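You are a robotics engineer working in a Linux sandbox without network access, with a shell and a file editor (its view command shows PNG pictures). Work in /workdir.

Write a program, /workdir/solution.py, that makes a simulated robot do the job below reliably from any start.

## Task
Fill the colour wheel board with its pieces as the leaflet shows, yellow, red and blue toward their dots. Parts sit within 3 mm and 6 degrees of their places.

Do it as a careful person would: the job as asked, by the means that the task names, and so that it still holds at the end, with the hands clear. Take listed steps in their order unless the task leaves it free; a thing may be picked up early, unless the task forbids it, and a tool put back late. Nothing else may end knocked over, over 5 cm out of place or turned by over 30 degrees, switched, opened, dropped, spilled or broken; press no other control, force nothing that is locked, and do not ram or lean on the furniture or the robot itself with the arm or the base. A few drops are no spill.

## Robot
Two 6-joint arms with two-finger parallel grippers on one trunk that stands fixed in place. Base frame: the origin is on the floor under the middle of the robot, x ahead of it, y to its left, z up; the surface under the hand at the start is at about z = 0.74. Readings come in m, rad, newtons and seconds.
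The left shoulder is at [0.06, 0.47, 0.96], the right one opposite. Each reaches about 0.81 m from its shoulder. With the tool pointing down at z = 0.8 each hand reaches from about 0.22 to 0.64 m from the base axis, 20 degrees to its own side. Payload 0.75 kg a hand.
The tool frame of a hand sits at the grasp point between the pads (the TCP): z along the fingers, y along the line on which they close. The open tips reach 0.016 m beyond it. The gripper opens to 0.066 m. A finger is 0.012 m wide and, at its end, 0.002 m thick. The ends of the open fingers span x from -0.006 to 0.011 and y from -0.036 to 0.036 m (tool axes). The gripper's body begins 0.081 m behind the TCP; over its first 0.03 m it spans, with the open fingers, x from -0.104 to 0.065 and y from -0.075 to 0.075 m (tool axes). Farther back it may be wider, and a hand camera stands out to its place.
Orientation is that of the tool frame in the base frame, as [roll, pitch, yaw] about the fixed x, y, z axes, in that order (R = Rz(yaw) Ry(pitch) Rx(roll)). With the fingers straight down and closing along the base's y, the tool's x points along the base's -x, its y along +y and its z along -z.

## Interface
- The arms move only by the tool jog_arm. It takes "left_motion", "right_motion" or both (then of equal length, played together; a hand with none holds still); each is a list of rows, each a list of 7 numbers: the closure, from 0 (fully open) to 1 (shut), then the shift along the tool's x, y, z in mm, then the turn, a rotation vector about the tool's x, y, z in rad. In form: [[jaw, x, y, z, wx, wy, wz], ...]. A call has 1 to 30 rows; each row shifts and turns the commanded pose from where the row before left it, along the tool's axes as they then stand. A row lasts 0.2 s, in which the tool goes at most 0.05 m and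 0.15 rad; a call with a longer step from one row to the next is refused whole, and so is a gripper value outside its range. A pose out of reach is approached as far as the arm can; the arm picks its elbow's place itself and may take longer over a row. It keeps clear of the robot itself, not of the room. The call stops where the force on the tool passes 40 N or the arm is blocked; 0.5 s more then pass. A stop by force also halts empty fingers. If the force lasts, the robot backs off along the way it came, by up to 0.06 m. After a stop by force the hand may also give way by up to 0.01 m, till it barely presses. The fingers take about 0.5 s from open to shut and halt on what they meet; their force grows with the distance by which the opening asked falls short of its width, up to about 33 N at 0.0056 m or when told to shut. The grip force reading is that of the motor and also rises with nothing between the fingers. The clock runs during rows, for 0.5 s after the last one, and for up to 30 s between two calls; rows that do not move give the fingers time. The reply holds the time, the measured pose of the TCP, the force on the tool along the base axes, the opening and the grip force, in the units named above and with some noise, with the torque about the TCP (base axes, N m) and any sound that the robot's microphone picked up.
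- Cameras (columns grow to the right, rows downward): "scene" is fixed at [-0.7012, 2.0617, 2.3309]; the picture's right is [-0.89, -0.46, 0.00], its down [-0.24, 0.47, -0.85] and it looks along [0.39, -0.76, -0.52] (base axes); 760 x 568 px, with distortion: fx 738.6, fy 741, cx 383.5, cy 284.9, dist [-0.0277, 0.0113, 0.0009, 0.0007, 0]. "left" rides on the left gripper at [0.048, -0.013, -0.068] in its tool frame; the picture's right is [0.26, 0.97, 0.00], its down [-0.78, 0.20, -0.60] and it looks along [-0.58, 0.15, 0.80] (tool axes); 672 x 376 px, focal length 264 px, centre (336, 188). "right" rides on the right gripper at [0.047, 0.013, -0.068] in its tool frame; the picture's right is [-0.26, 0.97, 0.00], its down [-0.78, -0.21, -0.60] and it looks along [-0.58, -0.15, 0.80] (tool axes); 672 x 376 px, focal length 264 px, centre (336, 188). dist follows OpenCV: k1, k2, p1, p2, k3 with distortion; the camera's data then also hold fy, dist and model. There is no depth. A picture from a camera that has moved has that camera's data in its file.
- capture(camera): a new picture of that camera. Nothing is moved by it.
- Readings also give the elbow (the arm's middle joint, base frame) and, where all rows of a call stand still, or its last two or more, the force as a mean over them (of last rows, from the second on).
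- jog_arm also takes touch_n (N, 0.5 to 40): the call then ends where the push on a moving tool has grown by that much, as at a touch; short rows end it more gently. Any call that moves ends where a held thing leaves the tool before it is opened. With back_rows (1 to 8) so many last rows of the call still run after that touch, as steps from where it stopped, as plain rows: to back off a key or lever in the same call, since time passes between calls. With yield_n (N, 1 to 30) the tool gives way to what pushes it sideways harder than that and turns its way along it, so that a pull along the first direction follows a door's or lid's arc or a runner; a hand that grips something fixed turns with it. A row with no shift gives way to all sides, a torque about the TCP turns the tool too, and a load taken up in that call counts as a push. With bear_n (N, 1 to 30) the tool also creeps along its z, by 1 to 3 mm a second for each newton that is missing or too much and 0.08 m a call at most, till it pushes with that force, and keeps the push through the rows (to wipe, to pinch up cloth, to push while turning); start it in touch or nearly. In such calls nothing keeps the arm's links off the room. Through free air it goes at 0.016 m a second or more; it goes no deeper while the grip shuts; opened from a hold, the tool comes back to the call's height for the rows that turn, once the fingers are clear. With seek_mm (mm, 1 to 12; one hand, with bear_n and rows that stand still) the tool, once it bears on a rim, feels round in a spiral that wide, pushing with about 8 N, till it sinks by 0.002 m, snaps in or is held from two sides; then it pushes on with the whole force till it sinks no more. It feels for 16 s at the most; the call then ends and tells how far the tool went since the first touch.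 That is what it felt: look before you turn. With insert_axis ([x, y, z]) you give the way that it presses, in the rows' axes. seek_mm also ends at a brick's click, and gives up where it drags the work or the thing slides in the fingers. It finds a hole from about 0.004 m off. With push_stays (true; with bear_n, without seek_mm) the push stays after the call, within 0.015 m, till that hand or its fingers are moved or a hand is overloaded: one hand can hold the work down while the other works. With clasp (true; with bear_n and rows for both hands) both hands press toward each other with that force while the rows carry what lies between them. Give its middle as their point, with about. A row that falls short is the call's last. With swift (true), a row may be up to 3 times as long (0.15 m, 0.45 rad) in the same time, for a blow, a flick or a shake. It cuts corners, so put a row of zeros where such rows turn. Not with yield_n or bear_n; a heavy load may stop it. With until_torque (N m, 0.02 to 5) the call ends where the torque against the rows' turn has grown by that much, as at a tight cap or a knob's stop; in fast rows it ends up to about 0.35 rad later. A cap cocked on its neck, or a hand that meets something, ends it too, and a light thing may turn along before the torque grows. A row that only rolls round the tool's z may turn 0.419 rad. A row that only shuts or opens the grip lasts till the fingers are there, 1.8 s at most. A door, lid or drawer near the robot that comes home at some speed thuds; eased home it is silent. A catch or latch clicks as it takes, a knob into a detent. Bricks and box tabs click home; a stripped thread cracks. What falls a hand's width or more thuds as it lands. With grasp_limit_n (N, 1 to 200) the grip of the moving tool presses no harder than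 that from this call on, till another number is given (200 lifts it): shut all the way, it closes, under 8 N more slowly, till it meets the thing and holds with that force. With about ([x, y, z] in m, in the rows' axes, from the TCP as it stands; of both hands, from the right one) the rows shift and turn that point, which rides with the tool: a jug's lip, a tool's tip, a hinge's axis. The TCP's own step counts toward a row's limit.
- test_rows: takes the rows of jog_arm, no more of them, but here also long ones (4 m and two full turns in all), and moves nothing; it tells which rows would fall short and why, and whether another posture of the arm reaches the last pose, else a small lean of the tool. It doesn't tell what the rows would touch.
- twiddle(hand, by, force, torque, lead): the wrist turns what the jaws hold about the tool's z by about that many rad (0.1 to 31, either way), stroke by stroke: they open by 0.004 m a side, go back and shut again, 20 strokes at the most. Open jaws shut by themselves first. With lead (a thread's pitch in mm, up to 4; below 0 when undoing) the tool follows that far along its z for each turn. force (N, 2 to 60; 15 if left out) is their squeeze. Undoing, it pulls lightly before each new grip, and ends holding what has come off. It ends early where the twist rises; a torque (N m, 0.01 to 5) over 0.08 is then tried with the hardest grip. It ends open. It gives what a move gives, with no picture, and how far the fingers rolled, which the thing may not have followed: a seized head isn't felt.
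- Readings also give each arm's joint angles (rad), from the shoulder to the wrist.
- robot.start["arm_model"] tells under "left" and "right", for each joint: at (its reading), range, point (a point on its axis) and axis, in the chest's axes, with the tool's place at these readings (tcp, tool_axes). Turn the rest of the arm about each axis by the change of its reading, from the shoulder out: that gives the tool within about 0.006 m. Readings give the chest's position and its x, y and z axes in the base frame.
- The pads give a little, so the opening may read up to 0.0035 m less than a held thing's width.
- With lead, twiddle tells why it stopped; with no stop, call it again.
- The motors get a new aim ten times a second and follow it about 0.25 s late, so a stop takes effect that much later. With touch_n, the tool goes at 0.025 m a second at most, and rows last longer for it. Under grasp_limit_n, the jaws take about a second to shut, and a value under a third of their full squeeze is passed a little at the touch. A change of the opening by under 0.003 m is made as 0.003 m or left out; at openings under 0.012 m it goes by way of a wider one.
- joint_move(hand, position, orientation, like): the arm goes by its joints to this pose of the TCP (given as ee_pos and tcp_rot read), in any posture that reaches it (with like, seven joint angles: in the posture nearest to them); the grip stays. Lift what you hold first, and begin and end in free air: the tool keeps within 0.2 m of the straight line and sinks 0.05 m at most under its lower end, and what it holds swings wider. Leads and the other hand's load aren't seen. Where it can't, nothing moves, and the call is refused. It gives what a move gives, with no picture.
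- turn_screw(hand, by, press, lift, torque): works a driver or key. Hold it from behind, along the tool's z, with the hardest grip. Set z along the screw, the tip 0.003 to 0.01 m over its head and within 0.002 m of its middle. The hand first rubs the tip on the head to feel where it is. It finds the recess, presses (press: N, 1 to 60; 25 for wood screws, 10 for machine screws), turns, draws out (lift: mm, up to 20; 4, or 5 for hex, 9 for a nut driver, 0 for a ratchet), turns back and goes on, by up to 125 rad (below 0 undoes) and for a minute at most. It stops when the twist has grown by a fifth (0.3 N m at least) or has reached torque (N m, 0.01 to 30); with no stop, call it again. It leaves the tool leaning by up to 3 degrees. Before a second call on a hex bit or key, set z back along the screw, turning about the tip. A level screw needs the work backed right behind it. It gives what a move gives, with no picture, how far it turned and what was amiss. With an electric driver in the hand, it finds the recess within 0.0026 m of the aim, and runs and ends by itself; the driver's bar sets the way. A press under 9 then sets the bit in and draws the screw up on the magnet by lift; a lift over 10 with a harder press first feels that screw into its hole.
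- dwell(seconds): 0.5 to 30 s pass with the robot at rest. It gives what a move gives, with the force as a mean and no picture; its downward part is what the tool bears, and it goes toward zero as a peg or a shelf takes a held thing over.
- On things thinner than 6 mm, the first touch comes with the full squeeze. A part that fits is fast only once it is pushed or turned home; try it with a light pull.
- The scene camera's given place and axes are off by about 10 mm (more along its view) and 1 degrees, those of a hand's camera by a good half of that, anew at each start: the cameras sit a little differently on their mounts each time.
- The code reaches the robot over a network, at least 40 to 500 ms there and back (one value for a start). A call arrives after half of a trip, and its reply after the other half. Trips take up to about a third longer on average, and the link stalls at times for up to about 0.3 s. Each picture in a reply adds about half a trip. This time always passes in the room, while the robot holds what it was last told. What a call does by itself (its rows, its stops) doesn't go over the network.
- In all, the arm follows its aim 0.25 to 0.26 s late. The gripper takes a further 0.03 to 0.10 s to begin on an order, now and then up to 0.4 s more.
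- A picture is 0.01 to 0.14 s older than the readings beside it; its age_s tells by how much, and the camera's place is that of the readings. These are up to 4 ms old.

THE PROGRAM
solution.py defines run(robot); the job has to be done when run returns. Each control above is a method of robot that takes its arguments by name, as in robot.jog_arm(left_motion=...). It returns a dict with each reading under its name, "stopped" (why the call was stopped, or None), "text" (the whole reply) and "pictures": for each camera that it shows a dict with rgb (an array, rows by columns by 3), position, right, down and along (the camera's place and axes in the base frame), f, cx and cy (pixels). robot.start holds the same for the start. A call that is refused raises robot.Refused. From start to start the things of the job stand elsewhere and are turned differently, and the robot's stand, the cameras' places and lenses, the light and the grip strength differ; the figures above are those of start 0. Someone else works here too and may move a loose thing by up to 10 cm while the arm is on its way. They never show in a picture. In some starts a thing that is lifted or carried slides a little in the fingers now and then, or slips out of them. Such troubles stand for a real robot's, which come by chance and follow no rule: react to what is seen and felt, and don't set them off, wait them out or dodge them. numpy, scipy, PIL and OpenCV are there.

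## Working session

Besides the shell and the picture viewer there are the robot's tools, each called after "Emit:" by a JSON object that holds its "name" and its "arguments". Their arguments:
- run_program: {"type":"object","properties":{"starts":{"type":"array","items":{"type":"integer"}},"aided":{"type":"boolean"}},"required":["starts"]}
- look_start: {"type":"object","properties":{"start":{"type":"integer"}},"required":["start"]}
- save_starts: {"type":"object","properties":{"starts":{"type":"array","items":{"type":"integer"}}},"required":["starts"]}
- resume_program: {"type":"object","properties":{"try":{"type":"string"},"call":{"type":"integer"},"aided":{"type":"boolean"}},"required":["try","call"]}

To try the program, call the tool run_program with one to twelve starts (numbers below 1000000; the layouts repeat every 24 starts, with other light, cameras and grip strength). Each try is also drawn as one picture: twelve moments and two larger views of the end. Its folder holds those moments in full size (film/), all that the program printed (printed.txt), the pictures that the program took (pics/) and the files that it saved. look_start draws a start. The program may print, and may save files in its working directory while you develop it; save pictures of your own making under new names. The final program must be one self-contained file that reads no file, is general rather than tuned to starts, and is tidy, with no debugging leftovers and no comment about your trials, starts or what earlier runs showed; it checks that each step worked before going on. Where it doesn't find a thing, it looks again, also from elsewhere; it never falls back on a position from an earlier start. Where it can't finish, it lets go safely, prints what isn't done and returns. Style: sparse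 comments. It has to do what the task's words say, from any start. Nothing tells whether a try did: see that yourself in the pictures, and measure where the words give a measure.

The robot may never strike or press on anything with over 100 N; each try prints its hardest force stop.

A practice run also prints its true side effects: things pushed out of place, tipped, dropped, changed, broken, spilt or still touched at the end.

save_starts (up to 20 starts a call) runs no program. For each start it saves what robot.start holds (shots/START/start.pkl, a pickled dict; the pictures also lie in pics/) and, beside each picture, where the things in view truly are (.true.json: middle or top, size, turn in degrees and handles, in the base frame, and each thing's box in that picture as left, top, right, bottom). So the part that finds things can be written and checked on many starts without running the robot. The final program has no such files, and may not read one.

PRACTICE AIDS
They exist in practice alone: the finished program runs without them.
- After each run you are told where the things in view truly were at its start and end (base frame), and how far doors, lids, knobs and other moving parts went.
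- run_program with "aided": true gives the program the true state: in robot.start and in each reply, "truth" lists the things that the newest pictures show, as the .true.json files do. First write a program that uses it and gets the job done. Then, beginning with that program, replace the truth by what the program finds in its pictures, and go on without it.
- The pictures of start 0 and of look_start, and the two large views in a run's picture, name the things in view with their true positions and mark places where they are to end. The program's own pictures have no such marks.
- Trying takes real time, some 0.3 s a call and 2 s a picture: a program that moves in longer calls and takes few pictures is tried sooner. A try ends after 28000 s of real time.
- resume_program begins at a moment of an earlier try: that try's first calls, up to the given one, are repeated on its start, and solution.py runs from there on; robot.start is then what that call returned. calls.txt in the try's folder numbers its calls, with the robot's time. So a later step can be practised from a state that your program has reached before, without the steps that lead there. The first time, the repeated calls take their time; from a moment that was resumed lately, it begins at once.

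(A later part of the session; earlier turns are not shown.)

```bash
cd /workdir && sed -n 1051,1140p solution.py; sed -n 1490,1750p solution.py
```

```text
# ---------------------------------------------------------------- planning

PINCH = np.array([2.3, 0, 11.5]) * MM
READY = 28 * MM
CARRY_Z = TABLE_Z + 75 * MM
SIGHT = np.array([-.28, 0, .96])
HAND_POINTS = np.array(
    [(x, s * y, z) for s in (-1, 1) for x, y, z in (
        (-4, 16, 12), (8, 16, 12), (-10, 24, -5), (12, 24, -5), (-16, 32, -22), (15, 32, -22), (-22, 40, -38),
        (19, 40, -38), (29, 40, -48), (28, 18, -45), (-30, 40, -60), (-15, 75, -81), (15, 75, -81), (-15, 55, -81),
        (15, 55, -81), (-20, 75, -110), (20, 75, -110), (56, 12, -62), (56, 35, -62), (66, 12, -78), (66, 35, -78),
        (70, 35, -110), (-95, 8, -85), (-95, 26, -85), (-70, 26, -82), (-45, 26, -81), (-104, 26, -110),
        (-104, 8, -110), (-70, 40, -150), (50, 40, -150), (-40, 45, -210), (40, 45, -210))]) * MM
YAWS = np.arange(36) * 10 * DEG
TILTS = np.array([0, -10, 10, -18, 18, -25, 25, -31, 31, -36, 36, -40, 40, -43, -46, -49]) * DEG
TURNS = about(2, YAWS)[:, None] @ about(1, TILTS) @ HAND_DOWN
# Tool poses in a piece's frame that pinch its knob; the more the hand leans, the higher it takes it.
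GRASPS = frame(TURNS, np.multiply.outer(3 + 5 * abs(np.sin(TILTS)) + 5 * np.cos(TILTS), UP) * MM) @ frame(pos=-PINCH)
LOOK_BACK = shift(-.015, 0, -.045)
# A piece goes in toe first: tipped, short of its place, and deep enough to be led there by the pocket's walls.
TOE = {kind: np.array([pick(OUTLINE[kind][:, 0]), 0, -THICK])
       for kind, pick in (('segment', min), ('kite', max), ('triangle', max))}


def tipped(kind, angle, short=0., height=0.):
    way = np.sign(TOE[kind][0])
    return frame(about(1, way * angle), TOE[kind] + (-way * short, 0, height)) @ frame(pos=-TOE[kind])


ENTRY = {kind: tipped(kind, 10 * DEG, short * MM, 2.3 * MM)
         for kind, short in (('segment', 6), ('kite', 3.5), ('triangle', 4))}
# At the edge of an arm's reach it is let go while its heel is still a little above the floor.
LANDINGS = {kind: np.array([tipped(kind, angle * DEG) for angle in (0, 3, 6)]) for kind in OUTLINE}


def grown(kind, margin):
    """Points over a piece and this margin around it."""
    points = grid(span(.07, .007), span(.07, .007))
    return lift(points[depth_in(kind, points) > -margin])


def raised(pose, height):
    return shift(0, 0, height) @ pose


def at_carry_height(pose):
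    return raised(pose, max(CARRY_Z - pose[2, 3], .02))


def strain(arm, tools, relief, leeway=1):
    """Cost of tool poses: near 0 where they are easy, over 20 where tight, over 100 where out of reach or blocked."""
    room, gap = room_of(arm.joints(tools)), relief.clearance(apply(tools, HAND_POINTS))
    cost = (np.clip(1 - room / (.1, .15, .45, .9, .35, .25), 0, 3) ** 2).sum(-1) + 2 * np.clip(1 - gap / .015, 0, 1) ** 2
    excess = np.maximum(-(room / JOINT_RESERVE).min(-1), (.002 - gap) / .005)
    return cost + np.where(excess > 0, 20 + 10 * excess, 0) + 100 * (excess > leeway)


def grasp_costs(arm, pose, relief):
    """Cost of each grasp on a piece at this pose, with the way to it and from it."""
    tools = pose @ GRASPS
    stages = (tools, tools @ LOOK_BACK, at_carry_height(pose) @ GRASPS)
    return np.max([strain(arm, stage, relief) for stage in stages], 0) + .5 * (TILTS / (25 * DEG)) ** 2


def landing_costs(arm, pocket, kind, grasps, relief):
    return np.array([strain(arm, pocket @ landing @ grasps, relief) + 3 * k for k, landing in enumerate(LANDINGS[kind])])


def put_costs(arm, pocket, kind, relief):
    """Cost of each grasp for putting a piece into this pocket."""
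    entry = pocket @ ENTRY[kind]
    stages = (at_carry_height(entry) @ GRASPS, entry @ GRASPS, pocket @ GRASPS @ LOOK_BACK)
    costs = [strain(arm, stage, relief) for stage in stages] + [landing_costs(arm, pocket, kind, GRASPS, relief).min(0)]
    return np.max(costs, 0) + (TILTS / (25 * DEG)) ** 2


def stance(arm, tool):
    x, y, _ = tool[:3, 3] - HAND * tool[:3, 2] - arm.shoulder
    yaw, tilt, side = Rotation.from_matrix(tool[:3, :3] @ HAND_DOWN).as_euler('ZYX')
    return np.array([np.arctan2(y, x), np.hypot(x, y), tool[2, 3], wrap(yaw - np.arctan2(y, x)), tilt, side])


def stance_tool(arm, stances):
    bearing, radius, z, yaw, tilt, side = np.moveaxis(stances, -1, 0)
    rot = about(2, bearing + yaw) @ about(1, tilt) @ about(0, side) @ HAND_DOWN
    xy = arm.shoulder[:2] + radius[..., None] * circle(bearing) + HAND * rot[..., :2, 2]
    return frame(rot, np.concatenate([xy, z[..., None]], -1))


def route(arm, start, goal, relief, load=np.zeros((0, 3))):
        arm.follow([(arm.line(raised(arm.tool(), max(CARRY_Z - pose[2, 3], .04))), .02)])
        self.look_held()

    def check_held(self, view):
        """See how the piece sits in the fingers; False if it has turned in them."""
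        if view.width < 6 * MM:
            raise Setback('it has slipped out of the fingers')
        sighting = fit_held(view, self.name[1], self.paints[self.name], self.held)
        change = untwist(inv(self.held) @ view.arm.mount @ sighting.fit.pose)
        if sighting.score > .28:
            self.held = view.arm.mount @ sighting.fit.pose
            self.confirm(sighting)
        return sighting.score > .28 and norm(change[3:]) < 10 * DEG

    def look_held(self):
        view = self.holder.look()
        if not self.check_held(view):
            raise Setback('it does not sit in the fingers as it did')
        return view

    def release(self):
        arm = self.holder
        arm.relax()
        self.holder = None
        arm.grip(READY)

    def hover(self):
        """Bring the piece just over its pocket, by sight. Returns the pose that it is to end in."""
        arm, board, entry = self.holder, self.board.pose, seat(self.name) @ ENTRY[self.name[1]]
        if strain(arm, board @ entry @ inv(self.held), self.relief(), 2) > 100:
            raise Setback('its pocket is out of reach as it is held')
        self.travel(arm, at_carry_height(board @ entry) @ inv(self.held))
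        if fit := self.board_in(self.look_held()):
            board = fit.world
            if fit.score > .45:
                self.board.record(fit)
        arm.follow([(arm.line(raised(board @ entry, 13 * MM) @ inv(self.held)), .012)])
        if fit := self.board_in(self.look_held(), board):
            board = fit.world
        arm.settle(raised(board @ entry, 7.5 * MM) @ inv(self.held), HOVER, 4)
        return board @ seat(self.name)

    def enter(self, place):
        """Toe into the pocket, along it to its end, and down flat. True if the piece then lies on its floor."""
        arm, held, kind = self.holder, self.held, self.name[1]
        toe, way = TOE[kind], np.sign(TOE[kind][0])
        push = way * place[:3, 0]

        def off(pose):
            return inv(pose) @ arm.tool() @ held

        def toe_off():
            """How far the toe is beyond, beside and above its place."""
            return (apply(off(place), toe[None])[0] - toe) * (way, 1, 1)

        for _ in range(3):
            arm.creep(arm.miss(place @ ENTRY[kind] @ inv(held)), FINE, rows=4)
            if toe_off()[2] < POCKET - 2.4 * MM or arm.pressing:
                break
        if toe_off()[2] > POCKET - .8 * MM:
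            return False
        for _ in range(3):
            ahead, _, height = toe_off()
            slide = max(-ahead, 0) * push - max(height - 2.5 * MM, 0) * UP
            arm.creep(np.r_[slide, 0, 0, 0], FINE * (1, 1, .7, 2, 2, 1), 1.2 * push, 4)
            if arm.pressing:
                return False
            if toe_off()[0] > -MM:
                break
        if not -2.5 * MM < toe_off()[0] < 4.5 * MM:
            return False
        landing = place @ LANDINGS[kind][landing_costs(arm, place, kind, inv(held), self.relief()).argmin()]
        arm.ease(landing @ shift(way * toe_off()[0], toe_off()[1], 0) @ inv(held))
        for _ in range(4):
            height = off(landing)[2, 3]
            if (height < 1.2 * MM and lean_of(off(landing)) < 3 * DEG) or arm.pressing:
                break
            arm.creep(np.r_[0, 0, -max(height, 0), arm.miss(landing @ inv(held))[3:5], 0], FINE, -1.5 * UP, 3)
        if off(landing)[2, 3] > 3.6 * MM:
            return False
        if kind == 'segment':
            return True
        # The hexagon has play, so its pieces are set straight just above its floor.
        rest = landing @ shift(max(toe_off()[0] - 1.4 * MM, MM), 0, 1.5 * MM)
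        arm.relax()
        arm.settle(rest @ inv(held), RESTING, 7)
        return off(rest)[2, 3] < 3 * MM and norm(off(rest)[:2, 3]) < 3.5 * MM

    def insert(self):
        name, arm = self.name, self.holder
        for _ in range(3):
            place = self.hover()
            if self.enter(place):
                break
            arm.relax()
        else:
            self.doubtful = True
            raise Setback('it does not go into its pocket')
        self.release()
        self.placed[name], self.inspected = Thing(name[1], seat(name)), False
        self.doubtful |= set(self.placed) == set(HEXAGON)
        arm.follow([(arm.line(place @ inv(self.held) @ LOOK_BACK), .015)])
        if not self.check_seated(name, self.board_in(arm.look(), place @ inv(seat(name))), 2.1 * MM):
            raise Setback('it does not lie as it should in its pocket')

    def glances(self, name):
        for yaw in (0, -75, 75):
            if view := self.look_at((self.board.pose @ seat(name))[:3, 3], .17, yaw):
                yield self.board_in(view)

    def check_seated(self, name, first, play):
        """Judge a placed piece by this fit of the board, and from more sides if in doubt. If it fails it is loose."""
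        offsets, perches, proof = [], [], 0
        for fit in filter(None, itertools.chain([first], self.glances(name))):
            view, place = fit.view, fit.pose @ seat(name)
            mask = view.free()
            for other, piece in self.placed.items():
                if other != name:
                    view.cover(mask, fit.pose @ piece.pose, KNOB_HULL)
            if view.sample(mask, view.project(place, TOP_POINTS[name[1]])).mean() < .6:
                continue
            sunk, free, more = fit_seated(view, name, place, self.paints[name], mask)
            proof += more
            offsets.append(untwist(inv(place) @ sunk.fit.pose))
            if free.score > .35:
                perches.append(inv(place) @ free.fit.pose)
            offset = np.median(offsets, 0)
            if proof > 0 and norm(offset[:2]) < (play if name in HEXAGON else 4 * MM) and abs(offset[5]) < 4 * DEG:
                self.placed[name].pose = seat(name) @ twist(offset * (name in HEXAGON))
                return True
        if not offsets:
            return True
        pocket = self.board.pose @ self.placed.pop(name).pose
        self.lose(name, pocket[:3, 3])
        if proof > 0 or perches:
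            corners = [apply(pose, body_hull(name[1])) for pose in perches]
            spread = [sum(norm(a - b) for b in corners) for a in corners]
            pose = twist(offset) if proof > 0 else perches[np.argmin(spread)]
            self.loose[name] = Thing(name[1], self.board.pose @ seat(name) @ pose)
        return False

    def inspect(self):
        """Look the whole board over from several sides."""
        self.doubtful, self.inspected = False, True
        stops = (((0, .03, 0), -80), ((0, -.03, 0), 80), ((-.02, 0, 0), 0))
        views = [self.look_at(self.board.pose[:3, 3] + offset, .2, yaw) for offset, yaw in stops]
        fits = list(filter(None, map(self.board_in, filter(None, views))))
        for name in list(self.placed):
            steepest = min(fits, key=lambda f: norm((f.pose @ seat(name))[:3, 3]), default=None)
            if self.failures[name] < 2 * TRIES - 2 and not self.check_seated(name, steepest, 2.4 * MM):
                self.failures[name] += 2
                print(f'{" ".join(name).capitalize()}: it does not lie as it should in its pocket.')

    def put_down(self, goal):
        arm, name = self.holder, self.name
        self.travel(arm, raised(goal, 14 * MM) @ inv(self.held))
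        before = self.held
        if not self.check_held(arm.look()):
            goal = goal @ inv(before) @ self.held
            goal = raised(goal, TABLE_Z - apply(goal, body_hull(name[1]))[:, 2].min())
        for _ in range(3):
            arm.creep(arm.miss(goal @ inv(self.held)), COARSE, -2 * UP, 4)
            pose = arm.tool() @ self.held
            if pose[2, 3] < goal[2, 3] + 2 * MM:
                break
        if pose[2, 3] > goal[2, 3] + 7 * MM:
            self.strays.append(Thing(name[1], goal))
            raise Setback('something lies under it')
        self.release()
        self.loose[name] = Thing(name[1], flat(lift(pose[:2, 3], PIECE_Z), yaw_of(pose)))

    def set_aside(self):
        """Lay the held piece on the nearest free spot, as level as the hand can."""
        arm, relief, kind = self.holder, self.relief(), self.name[1]
        turns = frame((TURNS @ self.held[:3, :3]).reshape(-1, 3, 3))
        turns = turns[lean_of(turns) < lean_of(turns).min() + 25 * DEG]
        turns[:, 2, 3] = TABLE_Z - apply(turns, body_hull(kind))[..., 2].min(1)
        steps = np.round(yaw_of(turns) / YAWS[1]) % len(YAWS)
        goals = np.array([shift(*spot[:2], 0) @ pose for spot, free in self.free_spots(kind, relief)
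                          for pose in turns[np.isin(steps, free)]])
        if not len(goals):
            raise Setback('there is no room to lay it down')
        cost = sum(strain(arm, raised(goals, z) @ inv(self.held), relief) for z in (0, .06))
        self.put_down(goals[np.argmin(cost + 10 * apart(goals, arm.tool()) + 30 * lean_of(goals))])

    def back_off(self):
        """After a setback: see what the fingers still hold, and take the hand up out of the way."""
        if self.holder and self.holder.width < 6 * MM:
            self.lose(self.name, (self.holder.tool() @ self.held)[:3, 3])
            self.holder = None
        for arm in self.busy:
            if arm is not self.holder and arm.opening < READY:
                arm.grip(READY)
            if arm.tool()[2, 3] < CARRY_Z:
                arm.follow([(arm.line(raised(arm.tool(), CARRY_Z + .01 - arm.tool()[2, 3])), .015)])
            arm.rest()

    def advance(self):
        """Do the next thing that the job needs. False when nothing is left to do."""
        # A piece that has used up its tries gets as many again after the others of its step.
        left = [name for step in STEPS for limit in (TRIES, 2 * TRIES) for name in step
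                if name not in self.placed and self.failures[name] < limit]
        if self.holder:
            self.set_aside()
        elif self.ground is None:
            self.survey()
        elif self.doubtful or not (left or self.inspected):
            self.name = None
            self.inspect()
        elif left:
            self.name = name = left[0]
            if name not in self.loose:
                self.find(name)
            for moves in range(5):
                arm, grasp, goal = self.plan(name, moves == 0)
                self.pick(name, arm, grasp)
                if goal is None:
                    self.insert()
                    return True
                self.put_down(goal)
            raise Setback('its pocket stays out of reach')
        else:
            return False
        return True

    def work(self):
        troubled = False
        while self.failures[None] < 4 and max(self.failures.values(), default=0) < 2 * TRIES + 5:
            try:
                if troubled:
                    self.back_off()
                troubled = False
                if not self.advance():
                    return
            except (Setback, np.linalg.LinAlgError) as why:
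                print(f'{" ".join(self.name or ["board"]).capitalize()}: {why}.')
                self.failures[self.name] += 1
                troubled = True

    def finish(self):
        """Let go of what is held, take the hands clear and tell what is not done."""
        for arm in list(self.busy):
            try:
                if arm is self.holder:
                    tool = arm.tool()
                    load = apply(tool @ self.held, body_hull(self.name[1]))
                    arm.follow([(arm.line(raised(tool, -self.relief().clearance(load))), .01)])
                    self.release()
                self.park(arm)
            except Setback as why:
                print(f'The {arm.hand} hand could not be taken clear: {why}.')
        missing = [' '.join(name) for name in ORDER if name not in self.placed]
        print('Not in their places: ' + ', '.join(missing) if missing else 'All 18 pieces lie in their places.')


def run(robot):
    job = Job(robot)
    try:
        job.work()
    finally:
        job.finish()
```

View /workdir/v/a.png

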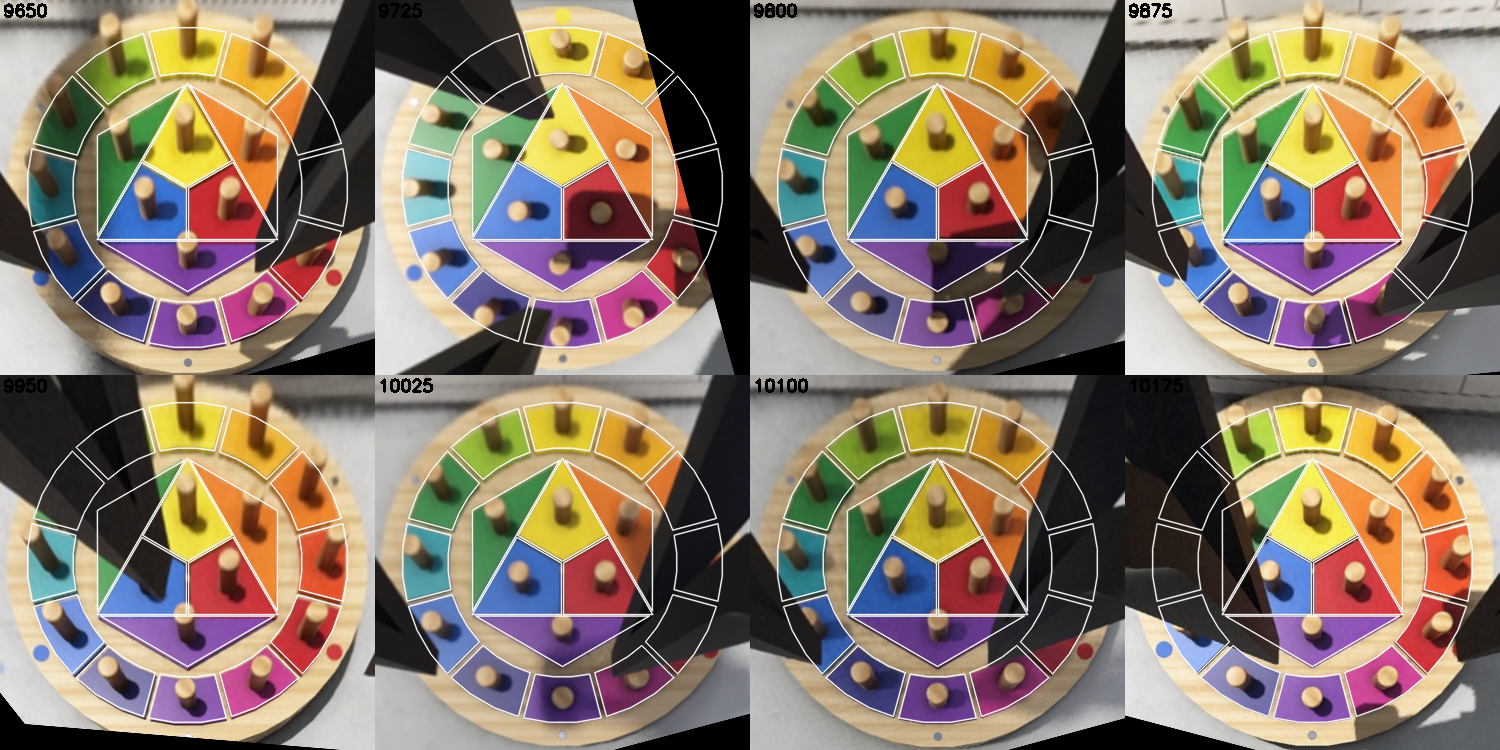

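```bash
cd /workdir && cmp solution.py dev/final_v10.py && echo same; cat runs/04[567]_*/printed.txt | sed 's/^[A-Za-z ]*: //' | sort | uniq -c; grep -il thud runs/04[567]_*/*.txt | head; ls runs/047_start9800; head -3 runs/047_start9800/calls.txt; for d in runs/04[567]_*; do echo -n "$(grep -c joint_move $d/calls.txt) "; done
```

```text
same
     24 All 18 pieces lie in their places.
      3 it does not lie as it did.
     13 it does not lie as it should in its pocket.
      6 it does not sit in the fingers as it did.
      7 it is not where it was.
calls.txt
film
film.png
pics
printed.txt
solution.py
1 1.0 s joint_move
2 2.1 s joint_move
3 5.5 s jog_arm
2 3 3 3 3 2 3 3 4 3 2 3 2 3 4 2 5 3 3 3 4 3 4 4 
```

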